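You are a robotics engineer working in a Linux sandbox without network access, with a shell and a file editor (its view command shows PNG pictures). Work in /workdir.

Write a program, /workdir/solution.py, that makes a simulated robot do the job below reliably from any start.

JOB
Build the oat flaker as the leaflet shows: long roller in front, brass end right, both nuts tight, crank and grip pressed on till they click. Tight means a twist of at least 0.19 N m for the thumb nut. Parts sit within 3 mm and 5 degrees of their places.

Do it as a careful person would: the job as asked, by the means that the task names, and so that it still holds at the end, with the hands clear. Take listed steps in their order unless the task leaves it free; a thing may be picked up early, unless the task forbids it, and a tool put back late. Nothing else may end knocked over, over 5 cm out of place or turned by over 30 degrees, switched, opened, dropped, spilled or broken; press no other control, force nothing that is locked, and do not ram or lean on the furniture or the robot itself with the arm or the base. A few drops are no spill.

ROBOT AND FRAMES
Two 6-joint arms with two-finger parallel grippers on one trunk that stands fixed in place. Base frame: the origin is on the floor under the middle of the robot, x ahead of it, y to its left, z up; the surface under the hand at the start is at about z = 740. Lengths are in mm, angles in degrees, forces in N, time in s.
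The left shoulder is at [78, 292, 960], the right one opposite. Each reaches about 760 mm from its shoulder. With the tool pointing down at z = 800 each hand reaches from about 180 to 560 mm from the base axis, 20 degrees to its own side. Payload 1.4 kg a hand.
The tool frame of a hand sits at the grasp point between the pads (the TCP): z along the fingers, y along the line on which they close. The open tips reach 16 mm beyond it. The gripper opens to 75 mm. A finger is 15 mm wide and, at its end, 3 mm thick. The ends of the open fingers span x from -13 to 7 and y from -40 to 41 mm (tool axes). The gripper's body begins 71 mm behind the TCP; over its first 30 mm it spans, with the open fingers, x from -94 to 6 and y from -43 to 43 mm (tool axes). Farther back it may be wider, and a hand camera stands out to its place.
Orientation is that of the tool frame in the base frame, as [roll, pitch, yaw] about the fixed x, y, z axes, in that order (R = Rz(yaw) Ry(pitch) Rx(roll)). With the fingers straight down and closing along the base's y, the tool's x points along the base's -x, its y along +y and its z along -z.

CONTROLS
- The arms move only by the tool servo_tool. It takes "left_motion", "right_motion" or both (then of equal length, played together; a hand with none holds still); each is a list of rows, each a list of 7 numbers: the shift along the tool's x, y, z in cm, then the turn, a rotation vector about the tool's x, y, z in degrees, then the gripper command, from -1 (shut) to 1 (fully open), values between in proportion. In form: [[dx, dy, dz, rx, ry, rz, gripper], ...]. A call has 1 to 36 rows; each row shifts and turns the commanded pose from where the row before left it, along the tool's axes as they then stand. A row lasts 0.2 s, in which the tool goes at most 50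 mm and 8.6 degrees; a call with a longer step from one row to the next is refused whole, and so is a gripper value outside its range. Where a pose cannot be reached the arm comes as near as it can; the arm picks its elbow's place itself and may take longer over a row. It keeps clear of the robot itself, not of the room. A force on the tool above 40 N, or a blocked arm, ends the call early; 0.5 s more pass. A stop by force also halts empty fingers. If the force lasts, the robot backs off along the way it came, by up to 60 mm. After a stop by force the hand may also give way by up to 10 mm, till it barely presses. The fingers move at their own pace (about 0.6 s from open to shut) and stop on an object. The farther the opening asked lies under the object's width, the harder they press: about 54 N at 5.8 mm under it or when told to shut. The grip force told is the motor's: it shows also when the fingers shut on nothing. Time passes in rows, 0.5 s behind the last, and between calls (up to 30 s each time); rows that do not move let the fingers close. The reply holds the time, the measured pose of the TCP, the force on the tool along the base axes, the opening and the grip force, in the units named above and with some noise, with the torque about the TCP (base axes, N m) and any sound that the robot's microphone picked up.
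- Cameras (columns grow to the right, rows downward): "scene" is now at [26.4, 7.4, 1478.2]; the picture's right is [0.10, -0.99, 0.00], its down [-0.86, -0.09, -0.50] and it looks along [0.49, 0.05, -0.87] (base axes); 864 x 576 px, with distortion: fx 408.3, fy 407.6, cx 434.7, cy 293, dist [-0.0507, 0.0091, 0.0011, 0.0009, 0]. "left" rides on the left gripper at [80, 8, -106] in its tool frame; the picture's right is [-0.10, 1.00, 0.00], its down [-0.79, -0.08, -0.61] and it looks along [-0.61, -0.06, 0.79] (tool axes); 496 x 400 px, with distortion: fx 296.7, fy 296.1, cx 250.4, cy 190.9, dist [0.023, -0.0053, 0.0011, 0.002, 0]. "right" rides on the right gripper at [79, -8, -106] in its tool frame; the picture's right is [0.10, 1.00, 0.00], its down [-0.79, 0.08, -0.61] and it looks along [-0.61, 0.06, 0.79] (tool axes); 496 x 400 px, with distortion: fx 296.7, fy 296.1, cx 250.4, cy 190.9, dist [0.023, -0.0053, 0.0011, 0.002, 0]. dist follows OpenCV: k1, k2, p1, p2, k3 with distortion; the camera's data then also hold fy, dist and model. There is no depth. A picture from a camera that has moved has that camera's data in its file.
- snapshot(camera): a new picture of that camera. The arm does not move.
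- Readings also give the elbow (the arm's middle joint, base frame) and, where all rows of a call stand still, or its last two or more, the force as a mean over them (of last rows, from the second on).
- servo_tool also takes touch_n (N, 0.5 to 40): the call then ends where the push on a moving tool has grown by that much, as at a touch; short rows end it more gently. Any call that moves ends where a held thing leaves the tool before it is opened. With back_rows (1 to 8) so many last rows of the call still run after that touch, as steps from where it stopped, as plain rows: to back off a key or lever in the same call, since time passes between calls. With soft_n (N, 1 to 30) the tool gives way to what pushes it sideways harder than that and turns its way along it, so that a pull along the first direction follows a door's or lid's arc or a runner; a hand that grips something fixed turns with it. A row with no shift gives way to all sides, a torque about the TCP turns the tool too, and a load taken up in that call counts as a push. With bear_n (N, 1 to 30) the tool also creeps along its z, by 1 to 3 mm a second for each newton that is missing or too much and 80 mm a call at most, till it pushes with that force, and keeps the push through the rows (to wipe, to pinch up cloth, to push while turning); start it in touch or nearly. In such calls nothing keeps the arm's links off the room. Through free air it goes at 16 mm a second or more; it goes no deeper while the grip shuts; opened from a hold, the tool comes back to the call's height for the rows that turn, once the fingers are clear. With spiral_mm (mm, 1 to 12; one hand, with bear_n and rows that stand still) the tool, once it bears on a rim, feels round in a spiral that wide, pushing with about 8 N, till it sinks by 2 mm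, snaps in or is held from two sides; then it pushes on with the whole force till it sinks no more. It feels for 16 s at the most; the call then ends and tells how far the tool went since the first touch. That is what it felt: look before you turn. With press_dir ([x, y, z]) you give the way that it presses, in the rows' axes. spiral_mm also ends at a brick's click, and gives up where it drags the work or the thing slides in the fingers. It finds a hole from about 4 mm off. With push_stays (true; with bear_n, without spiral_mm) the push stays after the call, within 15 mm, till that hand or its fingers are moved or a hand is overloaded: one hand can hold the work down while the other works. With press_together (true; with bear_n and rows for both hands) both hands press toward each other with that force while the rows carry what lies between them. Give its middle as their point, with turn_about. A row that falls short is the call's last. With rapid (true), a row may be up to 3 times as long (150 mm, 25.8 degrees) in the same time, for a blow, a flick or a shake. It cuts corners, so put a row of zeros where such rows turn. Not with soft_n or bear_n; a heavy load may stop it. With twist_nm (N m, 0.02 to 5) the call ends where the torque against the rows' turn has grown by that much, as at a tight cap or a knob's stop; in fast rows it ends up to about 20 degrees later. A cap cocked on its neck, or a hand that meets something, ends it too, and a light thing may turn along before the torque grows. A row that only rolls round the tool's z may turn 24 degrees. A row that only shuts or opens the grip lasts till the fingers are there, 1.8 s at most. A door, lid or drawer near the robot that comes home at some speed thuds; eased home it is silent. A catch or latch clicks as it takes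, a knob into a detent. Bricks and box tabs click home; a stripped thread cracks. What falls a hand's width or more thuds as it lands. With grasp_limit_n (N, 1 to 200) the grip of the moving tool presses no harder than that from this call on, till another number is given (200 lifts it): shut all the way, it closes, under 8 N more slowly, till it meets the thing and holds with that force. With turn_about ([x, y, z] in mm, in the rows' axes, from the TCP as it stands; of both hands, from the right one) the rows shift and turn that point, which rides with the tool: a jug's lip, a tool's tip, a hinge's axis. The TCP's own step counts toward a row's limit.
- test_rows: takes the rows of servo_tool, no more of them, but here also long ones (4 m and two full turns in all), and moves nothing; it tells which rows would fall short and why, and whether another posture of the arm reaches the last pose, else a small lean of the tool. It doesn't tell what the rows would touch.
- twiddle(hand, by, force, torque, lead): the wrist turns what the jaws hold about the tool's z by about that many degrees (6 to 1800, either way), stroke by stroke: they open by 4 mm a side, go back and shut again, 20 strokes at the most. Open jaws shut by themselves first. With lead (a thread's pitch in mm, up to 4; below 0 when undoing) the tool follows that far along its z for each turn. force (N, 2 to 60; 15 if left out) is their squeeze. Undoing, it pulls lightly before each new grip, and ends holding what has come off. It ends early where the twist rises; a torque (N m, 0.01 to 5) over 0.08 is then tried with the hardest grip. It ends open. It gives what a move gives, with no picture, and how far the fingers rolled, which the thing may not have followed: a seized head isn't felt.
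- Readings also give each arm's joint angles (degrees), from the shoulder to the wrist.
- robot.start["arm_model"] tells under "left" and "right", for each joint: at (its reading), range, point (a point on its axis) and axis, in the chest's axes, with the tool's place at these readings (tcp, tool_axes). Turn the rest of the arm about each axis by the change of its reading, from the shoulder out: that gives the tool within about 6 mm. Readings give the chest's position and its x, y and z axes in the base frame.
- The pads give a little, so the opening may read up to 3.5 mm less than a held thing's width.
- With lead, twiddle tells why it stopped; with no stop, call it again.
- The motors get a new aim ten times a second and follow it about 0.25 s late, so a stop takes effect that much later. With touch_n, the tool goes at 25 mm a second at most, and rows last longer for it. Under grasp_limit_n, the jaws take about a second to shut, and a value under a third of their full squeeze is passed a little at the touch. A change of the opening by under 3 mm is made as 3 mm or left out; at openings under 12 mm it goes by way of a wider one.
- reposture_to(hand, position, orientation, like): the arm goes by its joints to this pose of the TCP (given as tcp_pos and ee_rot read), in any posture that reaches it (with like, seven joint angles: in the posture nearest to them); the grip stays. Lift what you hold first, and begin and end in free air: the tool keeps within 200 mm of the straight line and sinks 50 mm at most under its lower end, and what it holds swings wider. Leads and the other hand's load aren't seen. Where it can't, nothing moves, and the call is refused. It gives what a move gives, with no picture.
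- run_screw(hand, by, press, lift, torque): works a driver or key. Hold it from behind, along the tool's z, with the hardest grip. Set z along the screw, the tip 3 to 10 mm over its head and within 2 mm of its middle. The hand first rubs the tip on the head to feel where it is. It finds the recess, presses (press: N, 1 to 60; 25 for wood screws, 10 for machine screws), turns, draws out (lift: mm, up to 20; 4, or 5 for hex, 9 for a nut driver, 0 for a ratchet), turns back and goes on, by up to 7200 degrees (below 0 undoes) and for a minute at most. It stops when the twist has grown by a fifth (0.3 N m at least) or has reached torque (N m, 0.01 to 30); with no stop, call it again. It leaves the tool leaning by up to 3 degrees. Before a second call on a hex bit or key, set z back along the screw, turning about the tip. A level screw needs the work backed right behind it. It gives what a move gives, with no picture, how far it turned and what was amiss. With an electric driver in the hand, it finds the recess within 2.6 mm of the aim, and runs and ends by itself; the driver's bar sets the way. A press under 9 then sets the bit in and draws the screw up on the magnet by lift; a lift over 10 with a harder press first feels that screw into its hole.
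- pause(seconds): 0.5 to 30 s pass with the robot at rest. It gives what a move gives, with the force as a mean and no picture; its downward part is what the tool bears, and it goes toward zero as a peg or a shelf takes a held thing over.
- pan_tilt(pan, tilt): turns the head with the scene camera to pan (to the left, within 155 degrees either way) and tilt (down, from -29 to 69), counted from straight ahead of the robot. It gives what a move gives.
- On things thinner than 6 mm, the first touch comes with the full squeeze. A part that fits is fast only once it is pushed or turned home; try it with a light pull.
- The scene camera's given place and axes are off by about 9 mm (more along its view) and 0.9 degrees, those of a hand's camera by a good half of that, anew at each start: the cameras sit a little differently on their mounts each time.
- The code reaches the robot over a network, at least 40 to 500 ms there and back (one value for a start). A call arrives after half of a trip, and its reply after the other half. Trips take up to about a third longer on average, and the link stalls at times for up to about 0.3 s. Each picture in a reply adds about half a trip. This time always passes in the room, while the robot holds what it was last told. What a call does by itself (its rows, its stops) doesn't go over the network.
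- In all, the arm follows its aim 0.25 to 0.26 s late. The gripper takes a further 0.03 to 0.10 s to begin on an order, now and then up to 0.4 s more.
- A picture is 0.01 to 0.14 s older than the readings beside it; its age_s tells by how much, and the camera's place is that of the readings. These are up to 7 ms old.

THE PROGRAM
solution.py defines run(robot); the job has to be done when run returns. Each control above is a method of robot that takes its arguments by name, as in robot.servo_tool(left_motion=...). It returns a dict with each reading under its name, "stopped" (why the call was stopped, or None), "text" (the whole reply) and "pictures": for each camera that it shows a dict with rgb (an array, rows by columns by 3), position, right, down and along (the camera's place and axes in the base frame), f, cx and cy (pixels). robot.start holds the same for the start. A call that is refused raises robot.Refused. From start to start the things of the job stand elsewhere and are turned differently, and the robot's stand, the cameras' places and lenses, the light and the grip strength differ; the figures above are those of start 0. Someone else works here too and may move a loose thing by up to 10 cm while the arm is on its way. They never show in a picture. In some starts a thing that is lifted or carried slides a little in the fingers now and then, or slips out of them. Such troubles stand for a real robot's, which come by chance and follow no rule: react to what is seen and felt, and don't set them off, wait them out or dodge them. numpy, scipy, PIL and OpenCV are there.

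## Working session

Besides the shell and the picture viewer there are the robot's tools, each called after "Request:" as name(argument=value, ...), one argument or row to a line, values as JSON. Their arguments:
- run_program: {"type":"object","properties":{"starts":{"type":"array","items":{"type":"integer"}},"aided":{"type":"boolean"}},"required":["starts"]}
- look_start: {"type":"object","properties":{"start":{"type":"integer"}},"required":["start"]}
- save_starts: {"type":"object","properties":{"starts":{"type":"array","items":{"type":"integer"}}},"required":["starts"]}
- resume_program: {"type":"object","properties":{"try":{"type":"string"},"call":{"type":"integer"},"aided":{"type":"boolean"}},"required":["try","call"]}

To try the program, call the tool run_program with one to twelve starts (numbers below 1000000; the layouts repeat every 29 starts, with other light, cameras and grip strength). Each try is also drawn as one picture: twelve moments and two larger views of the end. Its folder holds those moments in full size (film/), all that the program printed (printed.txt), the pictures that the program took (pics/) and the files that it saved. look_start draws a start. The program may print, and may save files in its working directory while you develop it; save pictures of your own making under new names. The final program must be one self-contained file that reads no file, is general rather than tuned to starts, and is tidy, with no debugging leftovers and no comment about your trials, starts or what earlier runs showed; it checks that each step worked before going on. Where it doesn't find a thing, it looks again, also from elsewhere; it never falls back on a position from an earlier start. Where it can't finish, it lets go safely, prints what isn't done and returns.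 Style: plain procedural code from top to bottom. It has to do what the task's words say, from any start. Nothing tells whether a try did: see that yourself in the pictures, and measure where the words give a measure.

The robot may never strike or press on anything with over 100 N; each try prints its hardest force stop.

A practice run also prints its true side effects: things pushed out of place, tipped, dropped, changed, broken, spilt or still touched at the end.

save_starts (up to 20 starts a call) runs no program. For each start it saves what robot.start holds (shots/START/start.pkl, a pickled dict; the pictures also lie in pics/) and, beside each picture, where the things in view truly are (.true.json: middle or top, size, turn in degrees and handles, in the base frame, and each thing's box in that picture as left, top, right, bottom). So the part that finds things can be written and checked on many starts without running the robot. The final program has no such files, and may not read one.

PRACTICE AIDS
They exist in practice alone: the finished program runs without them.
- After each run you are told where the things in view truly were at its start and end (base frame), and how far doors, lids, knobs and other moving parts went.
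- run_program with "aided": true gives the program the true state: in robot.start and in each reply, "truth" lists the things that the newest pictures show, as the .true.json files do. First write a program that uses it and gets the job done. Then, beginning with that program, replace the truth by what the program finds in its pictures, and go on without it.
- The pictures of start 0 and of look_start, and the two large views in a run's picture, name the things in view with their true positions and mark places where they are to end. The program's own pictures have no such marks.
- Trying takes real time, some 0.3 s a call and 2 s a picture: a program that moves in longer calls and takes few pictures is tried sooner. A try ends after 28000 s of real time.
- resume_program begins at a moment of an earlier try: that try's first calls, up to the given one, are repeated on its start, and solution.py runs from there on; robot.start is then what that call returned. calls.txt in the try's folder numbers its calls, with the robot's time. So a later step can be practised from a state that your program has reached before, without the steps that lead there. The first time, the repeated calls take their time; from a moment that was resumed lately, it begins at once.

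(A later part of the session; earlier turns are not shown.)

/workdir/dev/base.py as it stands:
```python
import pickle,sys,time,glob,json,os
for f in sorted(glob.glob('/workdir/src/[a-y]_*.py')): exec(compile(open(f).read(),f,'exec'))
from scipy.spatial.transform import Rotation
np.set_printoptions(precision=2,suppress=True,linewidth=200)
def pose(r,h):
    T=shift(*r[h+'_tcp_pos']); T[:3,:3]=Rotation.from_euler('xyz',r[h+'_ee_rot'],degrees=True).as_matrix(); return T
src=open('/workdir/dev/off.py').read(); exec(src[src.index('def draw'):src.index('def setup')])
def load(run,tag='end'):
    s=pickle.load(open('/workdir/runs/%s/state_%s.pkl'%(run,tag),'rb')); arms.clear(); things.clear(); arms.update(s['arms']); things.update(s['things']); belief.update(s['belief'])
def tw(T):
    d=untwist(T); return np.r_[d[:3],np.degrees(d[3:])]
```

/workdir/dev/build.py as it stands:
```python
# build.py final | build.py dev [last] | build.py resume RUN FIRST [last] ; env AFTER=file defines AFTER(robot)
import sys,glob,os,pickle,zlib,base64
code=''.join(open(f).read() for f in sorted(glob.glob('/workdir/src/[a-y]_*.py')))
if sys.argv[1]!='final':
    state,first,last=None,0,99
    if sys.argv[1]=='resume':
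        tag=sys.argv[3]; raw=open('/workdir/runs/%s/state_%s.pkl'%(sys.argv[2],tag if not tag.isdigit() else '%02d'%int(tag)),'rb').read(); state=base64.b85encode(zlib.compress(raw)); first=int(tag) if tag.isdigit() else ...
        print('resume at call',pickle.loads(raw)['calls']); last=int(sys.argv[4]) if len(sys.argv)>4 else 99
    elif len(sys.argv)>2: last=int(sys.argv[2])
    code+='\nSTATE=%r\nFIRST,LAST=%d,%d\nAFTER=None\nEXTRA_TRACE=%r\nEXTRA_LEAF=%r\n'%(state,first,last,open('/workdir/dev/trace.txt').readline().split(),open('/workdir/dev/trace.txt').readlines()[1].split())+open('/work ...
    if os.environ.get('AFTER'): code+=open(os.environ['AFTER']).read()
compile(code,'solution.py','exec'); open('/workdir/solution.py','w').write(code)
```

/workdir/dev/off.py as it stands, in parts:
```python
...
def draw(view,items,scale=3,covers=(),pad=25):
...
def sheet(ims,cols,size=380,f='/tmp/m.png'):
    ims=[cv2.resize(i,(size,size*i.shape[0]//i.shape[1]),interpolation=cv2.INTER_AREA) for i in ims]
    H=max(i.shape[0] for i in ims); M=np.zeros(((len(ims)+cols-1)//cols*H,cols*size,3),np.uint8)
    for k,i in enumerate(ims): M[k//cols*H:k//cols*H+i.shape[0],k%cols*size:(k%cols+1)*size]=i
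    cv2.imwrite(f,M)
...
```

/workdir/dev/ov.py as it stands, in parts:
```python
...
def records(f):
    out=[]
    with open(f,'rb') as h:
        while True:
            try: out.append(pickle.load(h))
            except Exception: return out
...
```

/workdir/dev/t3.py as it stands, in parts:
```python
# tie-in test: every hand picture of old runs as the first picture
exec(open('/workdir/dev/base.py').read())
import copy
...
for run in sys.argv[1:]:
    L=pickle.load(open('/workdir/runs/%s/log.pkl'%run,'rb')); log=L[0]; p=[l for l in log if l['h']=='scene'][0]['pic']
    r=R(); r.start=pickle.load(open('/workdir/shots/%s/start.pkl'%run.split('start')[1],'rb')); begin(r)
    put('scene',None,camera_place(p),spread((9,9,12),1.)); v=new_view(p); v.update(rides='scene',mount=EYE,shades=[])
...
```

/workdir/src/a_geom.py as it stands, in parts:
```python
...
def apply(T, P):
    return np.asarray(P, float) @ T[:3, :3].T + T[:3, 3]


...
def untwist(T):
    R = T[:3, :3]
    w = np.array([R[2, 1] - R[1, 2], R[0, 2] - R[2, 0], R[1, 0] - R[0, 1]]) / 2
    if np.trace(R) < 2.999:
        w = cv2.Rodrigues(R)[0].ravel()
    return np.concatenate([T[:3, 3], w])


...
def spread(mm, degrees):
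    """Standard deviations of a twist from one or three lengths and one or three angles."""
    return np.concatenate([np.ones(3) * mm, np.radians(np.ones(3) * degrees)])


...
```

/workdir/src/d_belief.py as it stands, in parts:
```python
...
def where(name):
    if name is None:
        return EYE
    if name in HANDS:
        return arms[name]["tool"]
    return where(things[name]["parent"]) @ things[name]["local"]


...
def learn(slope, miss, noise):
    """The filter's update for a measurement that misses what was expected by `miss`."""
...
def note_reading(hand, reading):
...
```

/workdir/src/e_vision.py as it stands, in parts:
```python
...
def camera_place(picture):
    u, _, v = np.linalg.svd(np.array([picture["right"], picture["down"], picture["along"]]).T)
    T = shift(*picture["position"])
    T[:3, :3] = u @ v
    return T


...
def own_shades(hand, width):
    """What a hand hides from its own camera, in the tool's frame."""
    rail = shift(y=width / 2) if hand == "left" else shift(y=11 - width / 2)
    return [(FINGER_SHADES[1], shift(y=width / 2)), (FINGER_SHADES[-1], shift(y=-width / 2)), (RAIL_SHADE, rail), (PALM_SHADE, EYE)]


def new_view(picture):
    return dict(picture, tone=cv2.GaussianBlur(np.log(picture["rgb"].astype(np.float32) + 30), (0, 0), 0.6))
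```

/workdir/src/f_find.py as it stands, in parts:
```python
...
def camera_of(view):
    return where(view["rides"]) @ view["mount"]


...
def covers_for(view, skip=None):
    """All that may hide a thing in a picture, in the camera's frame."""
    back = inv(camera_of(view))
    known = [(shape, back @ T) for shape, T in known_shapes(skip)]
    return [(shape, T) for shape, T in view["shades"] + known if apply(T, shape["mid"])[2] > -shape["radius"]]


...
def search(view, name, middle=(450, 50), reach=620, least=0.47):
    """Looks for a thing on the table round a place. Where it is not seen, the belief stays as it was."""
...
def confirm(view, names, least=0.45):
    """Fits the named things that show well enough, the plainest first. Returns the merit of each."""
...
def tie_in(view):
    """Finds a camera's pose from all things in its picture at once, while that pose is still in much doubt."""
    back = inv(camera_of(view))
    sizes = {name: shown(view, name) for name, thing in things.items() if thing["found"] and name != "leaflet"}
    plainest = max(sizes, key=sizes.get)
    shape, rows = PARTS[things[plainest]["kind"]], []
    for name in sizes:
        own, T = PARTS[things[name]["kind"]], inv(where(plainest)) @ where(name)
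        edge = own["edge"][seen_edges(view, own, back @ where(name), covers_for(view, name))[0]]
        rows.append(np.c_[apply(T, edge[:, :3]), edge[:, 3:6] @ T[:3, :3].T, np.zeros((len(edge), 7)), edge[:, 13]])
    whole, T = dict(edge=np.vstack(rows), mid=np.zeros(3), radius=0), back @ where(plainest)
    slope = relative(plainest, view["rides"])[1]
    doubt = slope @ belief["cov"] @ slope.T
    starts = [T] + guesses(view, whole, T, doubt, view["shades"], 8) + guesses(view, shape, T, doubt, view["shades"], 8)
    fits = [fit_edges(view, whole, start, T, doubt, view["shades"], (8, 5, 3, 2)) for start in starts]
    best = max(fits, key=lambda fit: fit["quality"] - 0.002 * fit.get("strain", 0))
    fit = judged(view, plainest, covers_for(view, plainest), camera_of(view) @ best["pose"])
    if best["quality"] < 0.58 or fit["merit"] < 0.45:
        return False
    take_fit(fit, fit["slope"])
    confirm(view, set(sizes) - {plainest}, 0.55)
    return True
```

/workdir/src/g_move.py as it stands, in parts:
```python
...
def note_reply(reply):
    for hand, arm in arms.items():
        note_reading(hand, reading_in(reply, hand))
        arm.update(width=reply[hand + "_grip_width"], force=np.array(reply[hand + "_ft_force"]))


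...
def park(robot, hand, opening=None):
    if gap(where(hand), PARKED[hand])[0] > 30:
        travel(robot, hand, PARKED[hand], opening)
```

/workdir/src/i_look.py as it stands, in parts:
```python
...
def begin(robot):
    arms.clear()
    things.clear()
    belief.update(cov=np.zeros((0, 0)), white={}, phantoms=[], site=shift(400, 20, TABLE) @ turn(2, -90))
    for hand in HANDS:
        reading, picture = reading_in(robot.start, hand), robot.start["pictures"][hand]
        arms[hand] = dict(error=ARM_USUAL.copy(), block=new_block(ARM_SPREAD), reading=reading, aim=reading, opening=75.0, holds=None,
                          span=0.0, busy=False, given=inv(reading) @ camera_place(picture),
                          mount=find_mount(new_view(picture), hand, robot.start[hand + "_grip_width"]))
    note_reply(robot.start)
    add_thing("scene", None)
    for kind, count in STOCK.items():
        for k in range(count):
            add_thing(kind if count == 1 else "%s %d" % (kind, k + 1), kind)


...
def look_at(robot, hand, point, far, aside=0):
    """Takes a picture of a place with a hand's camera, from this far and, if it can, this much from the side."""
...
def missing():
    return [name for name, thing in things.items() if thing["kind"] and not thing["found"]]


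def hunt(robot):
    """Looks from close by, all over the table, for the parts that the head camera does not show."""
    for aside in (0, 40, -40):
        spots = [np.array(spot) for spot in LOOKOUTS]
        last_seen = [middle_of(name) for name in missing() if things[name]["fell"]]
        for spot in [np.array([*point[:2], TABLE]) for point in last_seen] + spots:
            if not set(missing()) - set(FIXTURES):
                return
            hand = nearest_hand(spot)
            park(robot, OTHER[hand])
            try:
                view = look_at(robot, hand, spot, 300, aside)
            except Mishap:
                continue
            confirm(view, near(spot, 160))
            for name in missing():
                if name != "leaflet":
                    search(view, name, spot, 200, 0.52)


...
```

```bash
cd /workdir && cat > /tmp/d2.py <<'EOF'
exec(open('/workdir/dev/base.py').read())
import copy
class R: pass
run='008_start2'
L=pickle.load(open('/workdir/runs/%s/log.pkl'%run,'rb')); log=L[0]; p=[l for l in log if l['h']=='scene'][0]['pic']
r=R(); r.start=pickle.load(open('/workdir/shots/%s/start.pkl'%run.split('start')[1],'rb')); begin(r)
put('scene',None,camera_place(p),spread((9,9,12),1.)); v=new_view(p); v.update(rides='scene',mount=EYE,shades=[])
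for n in missing(): search(v,n,least=.35 if n=='base' else .47)
S=copy.deepcopy((arms,things,belief['cov'])); h='left'; ims=[]
ls=[l for l in log if l['h']==h and l['r'][h+'_grip_width']>74]
for l in ls[::max(1,len(ls)//8)][:10:3]:
    a,t,c=copy.deepcopy(S); arms.update(a); things.update(t); belief['cov']=c
    note_reading(h,camera_place(l['pic'])@inv(arms[h]['given'])); v=new_view(l['pic'])
    v.update(rides=h,mount=arms[h]['mount'],shades=[(s,inv(arms[h]['mount'])@U) for s,U in own_shades(h,75)])
    _j=judged
    def judged(*a):
        f=_j(*a); print(a[1],'q%.2f c%.2f s%.0f'%(f['quality'],f.get('colour',0),f.get('strain',0)),end=' | '); return f
    tie_in(v); judged=_j; print(belief['white'])
    ims.append(draw(v,[(PARTS[t['kind']],inv(camera_of(v))@where(n)) for n,t in things.items() if t['found']],1.5,pad=None))
sheet(ims,4,400)
EOF
export OMP_NUM_THREADS=1 OPENBLAS_NUM_THREADS=1; python3 /tmp/d2.py
```

```text
rack q0.55 c0.49 s26 | {'scene': array([5.33, 5.29, 5.2 ], dtype=float32), 'left': array([5.45, 5.42, 5.36], dtype=float32)}
cheek 1 q0.73 c0.83 s22 | rack q0.72 c0.75 s6 | base q0.90 c0.97 s3 | cheek 2 q0.74 c0.78 s1 | keeper 2 q0.77 c0.94 s1 | short q0.61 c0.90 s1 | bearing 4 q0.54 c0.89 s1 | long q0.75 c0.72 s1 | keeper 1 q0.69 c0.69 s1 | {'scene': array([5.33, 5.29, 5.2 ], dtype=float32), 'left': array([5.36, 5.3 , 5.18], dtype=float32)}
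rack q0.53 c0.57 s21 | {'scene': array([5.33, 5.29, 5.2 ], dtype=float32), 'left': array([5.4 , 5.35, 5.25], dtype=float32)}
rack q0.52 c0.38 s17 | {'scene': array([5.33, 5.29, 5.2 ], dtype=float32), 'left': array([5.46, 5.43, 5.38], dtype=float32)}
```

View /tmp/m.png

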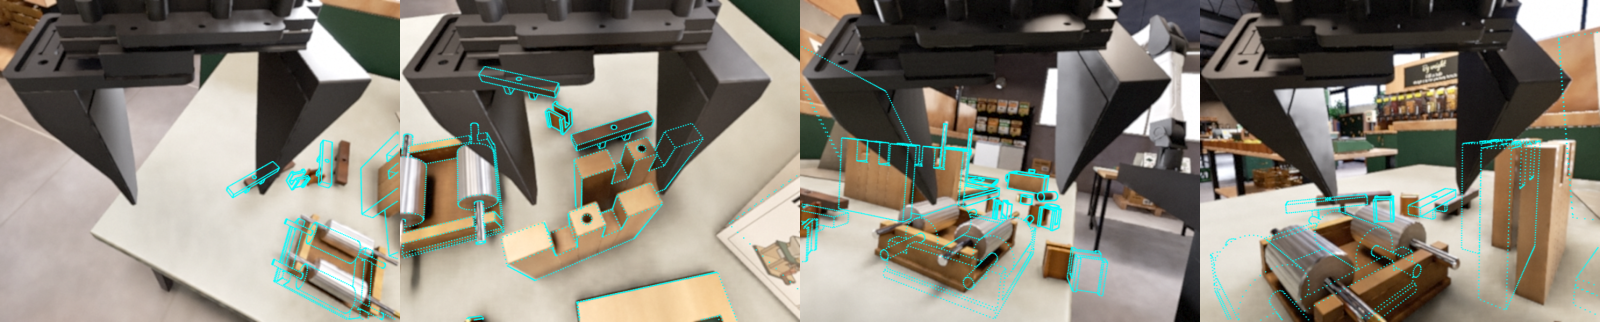

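```bash
cd /workdir && python3 - <<'EOF'
p='src/f_find.py'; s=open(p).read()
a=s.index('''    fit = judged(view, plainest, covers_for(view, plainest), camera_of(view) @ best["pose"])''')
s=s[:a]+'''    if best["quality"] > 0.6:
        learn(slope, untwist(inv(T) @ best["pose"]), np.diag(spread(1.5, 0.5) ** 2))
        confirm(view, sizes, 0.52)
    return best["quality"] > 0.6
'''
open(p,'w').write(s)
p='src/i_look.py'; s=open(p).read()
a=s.index('''    for hand in HANDS:
        for aside in (0, 30 * SIDE[hand]):'''); b=s.index('''    hunt(robot)
    belief["bench"]''')
s=s[:a]+'''    for hand in HANDS:
        fits = 0
        for aside, far in ((0, 340), (30, 320), (-25, 380), (15, 420)):
            fits += fits < 2 and tie_in(look_at(robot, hand, apply(where("base"), (0, 0, 30)), far, aside * SIDE[hand]))
        park(robot, hand)
'''+s[b:]
open(p,'w').write(s)
EOF
export OMP_NUM_THREADS=1 OPENBLAS_NUM_THREADS=1; python3 dev/t3.py 008_start2; printf 'look_at\nease tie_in\n' > dev/trace.txt; python3 dev/build.py dev 6
```

```text
008_start2 left 0.77(9)/0.62 0.72(5)/0.62 0.75(7)/0.67 0.81(11)/0.73 0.82(5)/0.64 0.79(1)/0.55 0.75(8)/0.61 0.75(4)/0.58 0.74(4)/0.66 0.78(3)/0.66 0.74(6)/0.65 18s
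008_start2 right 0.85(15)/0.80 0.84(4)/0.72 0.71(6)/0.64 0.84(5)/0.80 0.84(6)/0.76 0.88(2)/0.77 0.88(9)/0.83 0.85(5)/0.65 0.76(14)/0.81 25s
```

Request:
run_program(
  starts=[0,2],
  aided=true,
)

```text
start 0: the program ran to its end; ended at 47 s after 16 calls; force stops 0; side effects: none; picture: runs/011_start0/film.png
truly, at the start (base frame, mm): flaker base middle [518.0, 130.0, 815.0], turned -93.0 degrees; flaker cheek middle [567.0, 280.0, 792.0], turned -74.0 degrees; bearing keeper middle [621.0, 536.0, 752.0], turned 29.0 degrees; bronze bearing middle [355.0, 242.0, 755.0], turned 10.0 degrees; bronze bearing middle [289.0, 181.0, 755.0], turned 7.0 degrees; flaker cheek middle [520.0, 399.0, 792.0], turned -123.0 degrees; bearing keeper middle [469.0, 569.0, 752.0], turned 37.0 degrees; bronze bearing middle [308.0, 46.0, 755.0], turned 145.0 degrees; bronze bearing middle [402.0, 216.0, 755.0], turned 19.0 degrees; long roller middle [358.0, 360.0, 768.0], turned 179.0 degrees; short roller middle [429.0, 371.0, 768.0], turned 179.0 degrees; flaker deck middle [546.0, -71.0, 744.0], turned -90.0 degrees; flaker hopper middle [548.0, -241.0, 784.0], turned -149.0 degrees; flaker hopper lid middle [390.0, -270.0, 757.0], turned 113.0 degrees; flake box middle [389.0, -135.0, 762.0], turned 80.0 degrees; thumb nut middle [361.0, 131.0, 748.0], turned -62.0 degrees
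truly, at the end (base frame, mm): flaker base middle [518.0, 130.0, 815.0], turned -93.0 degrees; flaker cheek middle [567.0, 280.0, 792.0], turned -74.0 degrees; bearing keeper middle [621.0, 536.0, 752.0], turned 29.0 degrees; bronze bearing middle [355.0, 242.0, 755.0], turned 10.0 degrees; bronze bearing middle [289.0, 181.0, 755.0], turned 7.0 degrees; flaker cheek middle [520.0, 399.0, 792.0], turned -123.0 degrees; bearing keeper middle [469.0, 569.0, 752.0], turned 37.0 degrees; bronze bearing middle [308.0, 46.0, 755.0], turned 145.0 degrees; bronze bearing middle [402.0, 216.0, 755.0], turned 19.0 degrees; long roller middle [358.0, 360.0, 768.0], turned 179.0 degrees; short roller middle [429.0, 371.0, 768.0], turned 179.0 degrees; flaker deck middle [546.0, -71.0, 744.0], turned -90.0 degrees; flaker hopper middle [548.0, -241.0, 784.0], turned -149.0 degrees; flaker hopper lid middle [390.0, -270.0, 757.0], turned 113.0 degrees; flake box middle [389.0, -135.0, 762.0], turned 80.0 degrees; thumb nut middle [361.0, 131.0, 748.0], turned -62.0 degrees
_base
    move_aside(robot, name)
    ~~~~~~~~~~^^^^^^^^^^^^^
  File "solution.py", line 1930, in g
    try: out = f(*a, **kw)
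               ~^^^^^^^^^^
  File "solution.py", line 1668, in move_aside
    holds = stopover(name, start, finals)
  File "solution.py", line 1930, in g
    try: out = f(*a, **kw)
               ~^^^^^^^^^^
  File "solution.py", line 1393, in stopover
    poses, crowding = spare_poses(name)
    ^^^^^^^^^^^^^^^
ValueError: not enough values to unpack (expected 2, got 0)

last step done None calls 16 real 53 cpu 20 sim 47

start 2: the program ran to its end; ended at 241 s after 149 calls; force stops 0; side effects: none; picture: runs/011_start2/film.png
truly, at the start (base frame, mm): flaker base middle [560.0, 26.0, 815.0], turned -101.0 degrees; flaker cheek middle [533.0, 169.0, 792.0], turned -89.0 degrees; bearing keeper middle [617.0, 292.0, 752.0], turned 92.0 degrees; bronze bearing middle [350.0, 118.0, 755.0], turned -26.0 degrees; flaker cheek middle [594.0, 208.0, 792.0], turned -89.0 degrees; bearing keeper middle [525.0, 414.0, 752.0], turned 55.0 degrees; bronze bearing middle [423.0, 131.0, 755.0], turned 121.0 degrees; bronze bearing middle [307.0, 269.0, 755.0], turned 12.0 degrees; long roller middle [379.0, 269.0, 768.0], turned 175.0 degrees; short roller middle [450.0, 275.0, 768.0], turned 175.0 degrees; flaker deck middle [583.0, -180.0, 744.0], turned -82.0 degrees; flaker hopper lid middle [461.0, -474.0, 757.0], turned 98.0 degrees; flake box middle [439.0, -191.0, 762.0], turned 85.0 degrees; thumb nut middle [350.0, 36.0, 748.0], turned 61.0 degrees; thumb nut middle [407.0, -17.0, 748.0], turned 82.0 degrees; crank arm middle [511.0, -324.0, 750.0], turned -79.0 degrees
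truly, at the end (base frame, mm): flaker base middle [459.0, 38.0, 815.0], turned -42.0 degrees; flaker cheek middle [533.0, 169.0, 792.0], turned -89.0 degrees; bearing keeper middle [617.0, 292.0, 752.0], turned 92.0 degrees; bronze bearing middle [330.0, 186.0, 755.0], turned -2.0 degrees; bronze bearing middle [558.0, 337.0, 755.0], turned 126.0 degrees; flaker cheek middle [594.0, 208.0, 792.0], turned -89.0 degrees; bearing keeper middle [525.0, 414.0, 752.0], turned 55.0 degrees; bronze bearing middle [428.0, 166.0, 755.0], turned 123.0 degrees; bronze bearing middle [307.0, 269.0, 755.0], turned 12.0 degrees; long roller middle [379.0, 269.0, 768.0], turned 175.0 degrees; short roller middle [450.0, 275.0, 768.0], turned 175.0 degrees; flaker deck middle [583.0, -180.0, 744.0], turned -82.0 degrees; flaker hopper middle [744.0, -357.0, 784.0], turned -85.0 degrees; flaker hopper lid middle [461.0, -474.0, 757.0], turned 98.0 degrees; flake box middle [439.0, -191.0, 762.0], turned 85.0 degrees; thumb nut middle [530.0, 256.0, 748.0], turned 90.0 degrees
0 mishap 149 the base was not where it had been seen
 ~~~~~~~~^^^^^^^^^^^^^^^^^^^
  File "solution.py", line 1930, in g
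    try: out = f(*a, **kw)
               ~^^^^^^^^^^
  File "solution.py", line 1657, in set_down
    check_place(robot, hand, name)
    ~~~~~~~~~~~^^^^^^^^^^^^^^^^^^^
  File "solution.py", line 1930, in g
    try: out = f(*a, **kw)
               ~^^^^^^^^^^
  File "solution.py", line 1573, in check_place
    raise Mishap("the %s was not where it had been seen" % name)
<run_path>.Mishap: the base was not where it had been seen

last step done None calls 149 real 254 cpu 30 sim 241
```

```bash
cd /workdir && cut -c1-200 runs/011_start2/log.txt | grep -v "^ *File\|\^\^\|~~~" | sed -n '/fetch (base)/,/MISHAP/p'; grep -n "move_aside\|tie_in" runs/011_start2/log.txt; grep "confirm" runs/011_start2/log.txt | head -4; export OMP_NUM_THREADS=1 OPENBLAS_NUM_THREADS=1; python3 dev/ov.py 011_start2 3 500 5 129 136 138 144 149
```

```text
 121   201 fetch (base) [400.  20. 740.] [ 0.  0. 25.]
 121   201  common_grasp {..} {..} -> ([left g6230 v0 open22 cost0.4 way[-22.   4.  39.]],[left g6230 v0 open22 cost0.3 way[-22.  -0.  39.]])  
 121   201  take base [left g6230 v0 open22 cost0.4 way[-22.   4.  39.]] [ 0.  0. 25.]
 122   208   travel right [ 220. -520. 1010.] None ->   
 123   212   travel left [509.  91. 892.] 22 ->   
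 123   212   check_place left base
 124   212    confirm cheek1:0.80
 124   212    track base True m0.72/q0.72/L1917/s1 m0.73/q0.73/L1920/s0 moved [-0.3  0.7 -0.3  0.   0.1  0. ]
 126   215   check_place left base
 127   215    confirm cheek1:0.70
 127   215    track base True m0.70/q0.72/L2501/s8 m0.72/q0.72/L2501/s1 moved [-1.1  0.7  0.2 -0.1 -0.   0.2]
 133   221   set_opening left 0 ->   
 135   223   track base True m0.68/q0.70/L2509/s6 m0.69/q0.70/L2508/s1 moved [ 0.1  3.3  0.4  1.2 -0.1  1.1]
 135   223 fetch  -> (base,[left g6230 v0 open22 cost0.3 way[-22.  -0.  39.]])  
 135   223 set_down base [left g6230 v0 open22 cost0.3 way[-22.  -0.  39.]]
 136   226  travel left [394.  65. 855.] ->   
 137   226  track base False m0.09/q0.13/L2507/s3 m0.09/q0.14/L2497/s7 moved [-0. -0. -0.  0.  0.  0.]
 144   234  ease left [ 52. -39.  30.] [-0. -0. -1.] ->   
 144   234  let_go base [left g6230 v0 open22 cost0.3 way[-22.  -0.  39.]] None
 145   235   set_opening left 22 ->   
 146   238  check_place left base
 147   238   track base False m0.40/q0.42/L229/s4 m0.42/q0.43/L230/s4 moved [-0. -0.  0.  0. -0.  0.]
 147   238   search base [412.  35. 814.] 130 ->   
 147   238   look_at left [412.  35. 814.] 300
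 148   241    travel left [336. 105. 946.] 75 ->   
 149   241   look_at  ->   
 149   241   search base [412.  35. 814.] 150 -> q0.65 c0.84 m0.64  
 149   241 MISHAP the base was not where it had been seen
30:   7    24  tie_in  -> True  
35:   9    29  tie_in  -> True  
41:  12    38  tie_in  -> True  (2s)
46:  14    42  tie_in  -> True  
52:  16    48 move_aside grip
75:  37    77 move_aside nut 1
98:  57   106 move_aside nut 2
122:  79   140 move_aside bearing 3
145: 100   168 move_aside bearing 4
   7    24  confirm base:0.57 bearing3:0.64 bearing4:0.52 rack:0.62 box:0.62 short:0.67 long:0.74 nut2:0.67 cheek2:0.93 cheek1:0.73 keeper2:0.50 deck:0.73 grip:0.78 nut1:0.62
   9    29  confirm base:0.61 deck:0.84 cheek1:0.73 bearing4:0.69 hopper:0.40 box:0.75 nut1:0.78 keeper2:0.75 grip:0.83 cheek2:0.80 rack:0.35
  12    38  confirm base:0.77 deck:0.93 box:0.70 rack:0.77 bearing3:0.72 bearing4:0.71 short:0.57 nut2:0.84 nut1:0.79 cheek2:0.84 cheek1:0.86 long:0.63 keeper1:0.89 grip:0.81
  14    42  confirm base:0.72 deck:0.93 cheek1:0.79 bearing4:0.76 box:0.89 nut1:0.83 rack:0.70 keeper2:0.88 bearing3:0.85 cheek2:0.80
```

View /tmp/m.png

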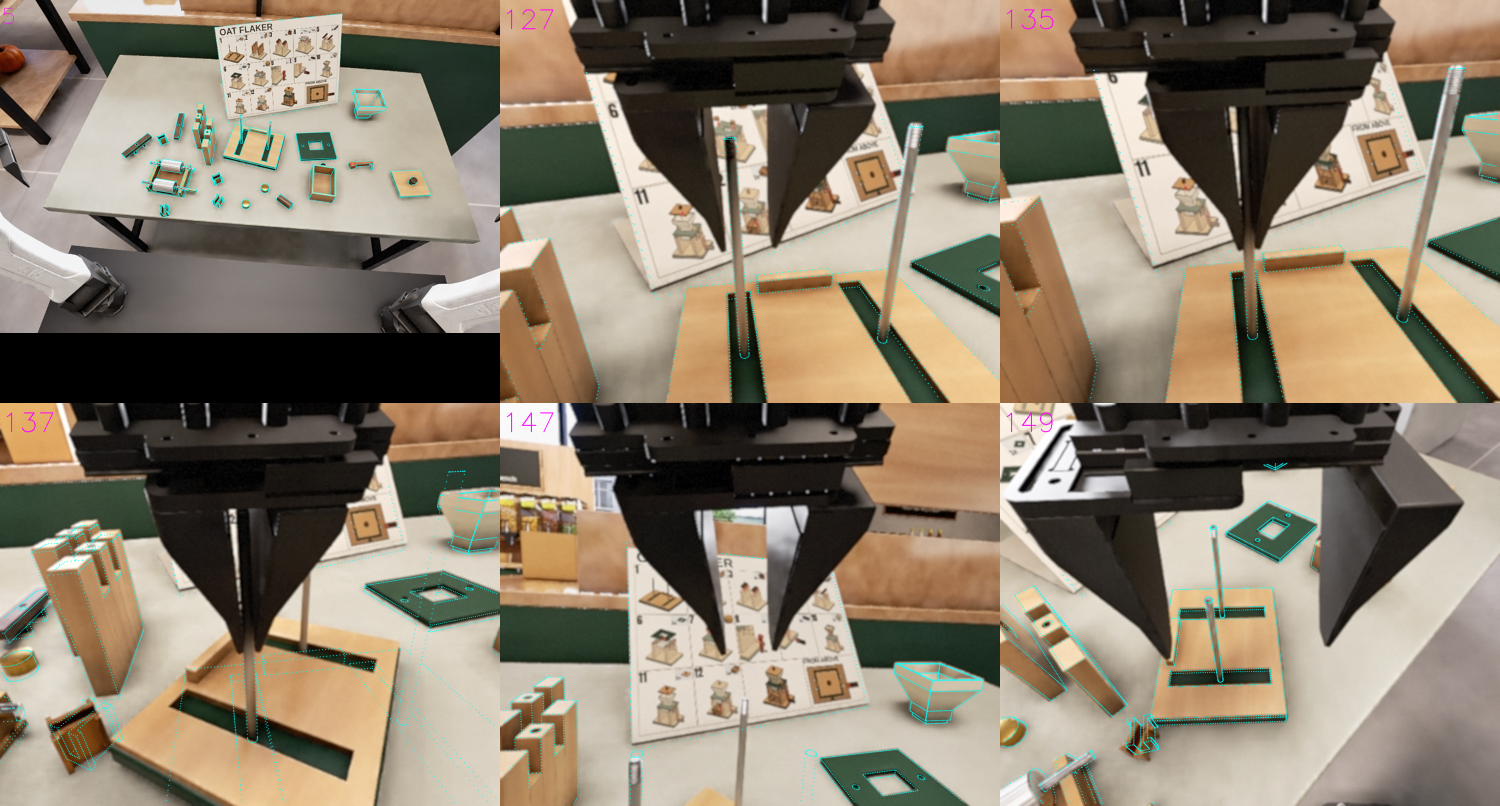

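```bash
cd /workdir && cat > dev/cl.py <<'EOF'
# cl.py RUN hand first last : calls
exec(open('/workdir/dev/ov.py').read().split("if __name__")[0])
h=sys.argv[2]; np.set_printoptions(precision=1)
for n,k,kw,r,aim in records('/workdir/runs/%s/calls.pkl'%sys.argv[1]):
    if int(sys.argv[3])<=n<=int(sys.argv[4]):
        T=pose(r,h); d=inv(T)@aim[h]
        print(n,k[:6],len(kw.get(h+'_motion',[])),'pos',T[:3,3],'lag',aim[h][:3,3]-T[:3,3],'rot',T[:3,:3]@tw(d)[3:],'F',np.array(r[h+'_ft_force']),'M',r[h+'_torque'],'w',r[h+'_grip_width'],r['stopped'] or '')
EOF
export OMP_NUM_THREADS=1 OPENBLAS_NUM_THREADS=1; python3 dev/cl.py 011_start2 left 125 146
```

```text
125 servo_ 1 pos [532.8  73.7 890.2] lag [-0.7 -0.5 -8.4] rot [ 1.   0.4 -0.2] F [-8.6  4.8 -1.6] M [-0.11, -0.01, -0.06] w 21.8 
126 servo_ 6 pos [551.8  67.3 855.7] lag [ 0.1  1.9 -9. ] rot [ 0.6  0.5 -0.2] F [-2.4  2.3 -0.6] M [-0.01, 0.02, 0.01] w 21.8 
128 servo_ 4 pos [566.5  69.3 833.4] lag [-0.   2.4 -8.2] rot [0.5 0.6 0.2] F [-10.5   4.3  -0.8] M [0.07, -0.06, 0.01] w 21.8 
129 servo_ 1 pos [567.   69.1 834.4] lag [-1.3  2.9 -8.4] rot [0.4 0.8 0.1] F [-2.8  0.9 -0.2] M [-0.01, -0.01, -0.03] w 21.8 
130 servo_ 1 pos [566.6  69.2 833.9] lag [-2.2  3.3 -8. ] rot [0.8 0.7 0.2] F [ 0.1 -0.7 -0.2] M [0.03, 0.02, 0.05] w 21.8 
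131 servo_ 1 pos [566.1  69.9 833.2] lag [-2.6  3.  -7. ] rot [ 0.8  0.5 -0. ] F [ 3.  -0.6  0.1] M [-0.01, 0.0, 0.0] w 21.8 
132 servo_ 1 pos [564.8  70.3 831.9] lag [-1.7  2.3 -4.6] rot [ 0.8  0.2 -0.1] F [ 2.4 -1.3 -0.1] M [-0.01, -0.02, 0.0] w 21.8 
133 servo_ 3 pos [564.1  69.5 831.6] lag [-1.   3.1 -4.3] rot [ 0.9  0.3 -0.1] F [ 3.8 -2.1 -0.3] M [0.05, 0.06, -0.04] w 5.6 
134 servo_ 5 pos [561.1  71.  833.1] lag [ 1.9  1.8 19.2] rot [ 0.5 -0.9 -0.2] F [-6.4  2.5 -9. ] M [-0.02, -0.15, 0.01] w 5.6 
136 servo_ 8 pos [406.1  58.1 837.9] lag [ 8.9 -6.5 17.5] rot [-1.1 -3.8 -0.8] F [  4.8  -2.6 -15.7] M [-0.33, -0.1, 0.08] w 5.6 
138 servo_ 1 pos [403.6  57.8 835.6] lag [ 19.5 -12.9  18.7] rot [-2.  -6.6 -0.9] F [  4.6  -1.4 -12.2] M [-0.66, -0.02, 0.09] w 5.6 
139 servo_ 2 pos [403.6  57.8 835. ] lag [ 29.8 -19.5  21. ] rot [-3.2 -8.6 -0.1] F [ 2.  -0.8 -8.5] M [-0.79, 0.16, 0.02] w 5.6 
140 servo_ 2 pos [404.   57.5 835.1] lag [ 40.1 -25.2  23.5] rot [ -4.5 -10.8   0.7] F [ -5.2   6.2 -10. ] M [-0.72, 0.19, -0.04] w 5.6 
141 servo_ 2 pos [405.5  58.1 835. ] lag [ 48.9 -31.3  26.7] rot [ -5.9 -12.7   1.1] F [-6.1  6.3 -6. ] M [-0.82, 0.38, -0.09] w 5.8 
142 servo_ 1 pos [410.9  59.4 835.5] lag [ 52.2 -38.7  29.7] rot [ -7.9 -13.6   0.8] F [-10.1  10.1  -7.2] M [-0.92, 0.38, -0.1] w 5.8 
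143 servo_ 6 pos [423.   62.6 834.7] lag [ 43.5 -49.6  21.2] rot [-10.1 -11.9  -1.3] F [-5.9  8.7 -2.1] M [-0.86, 0.37, -0.05] w 6.0 
144 servo_ 3 pos [423.6  62.7 835.9] lag [ 42.9 -49.7  28. ] rot [ -9.9 -11.9  -1.3] F [-5.  10.2 -4.6] M [-0.91, 0.28, -0.02] w 6.0 
145 servo_ 3 pos [444.7  54.2 850.2] lag [ 21.8 -41.2  13.7] rot [-8.8 -6.3 -1.5] F [-2.   6.7 -2.4] M [-0.07, 0.04, -0.02] w 22.4 
146 servo_ 12 pos [423.1  16.3 961.3] lag [ -1.8  -1.5 -19.1] rot [-0.3  1.1  0.1] F [ 1.2  0.3 -1.1] M [-0.03, -0.05, -0.04] w 22.0 
```

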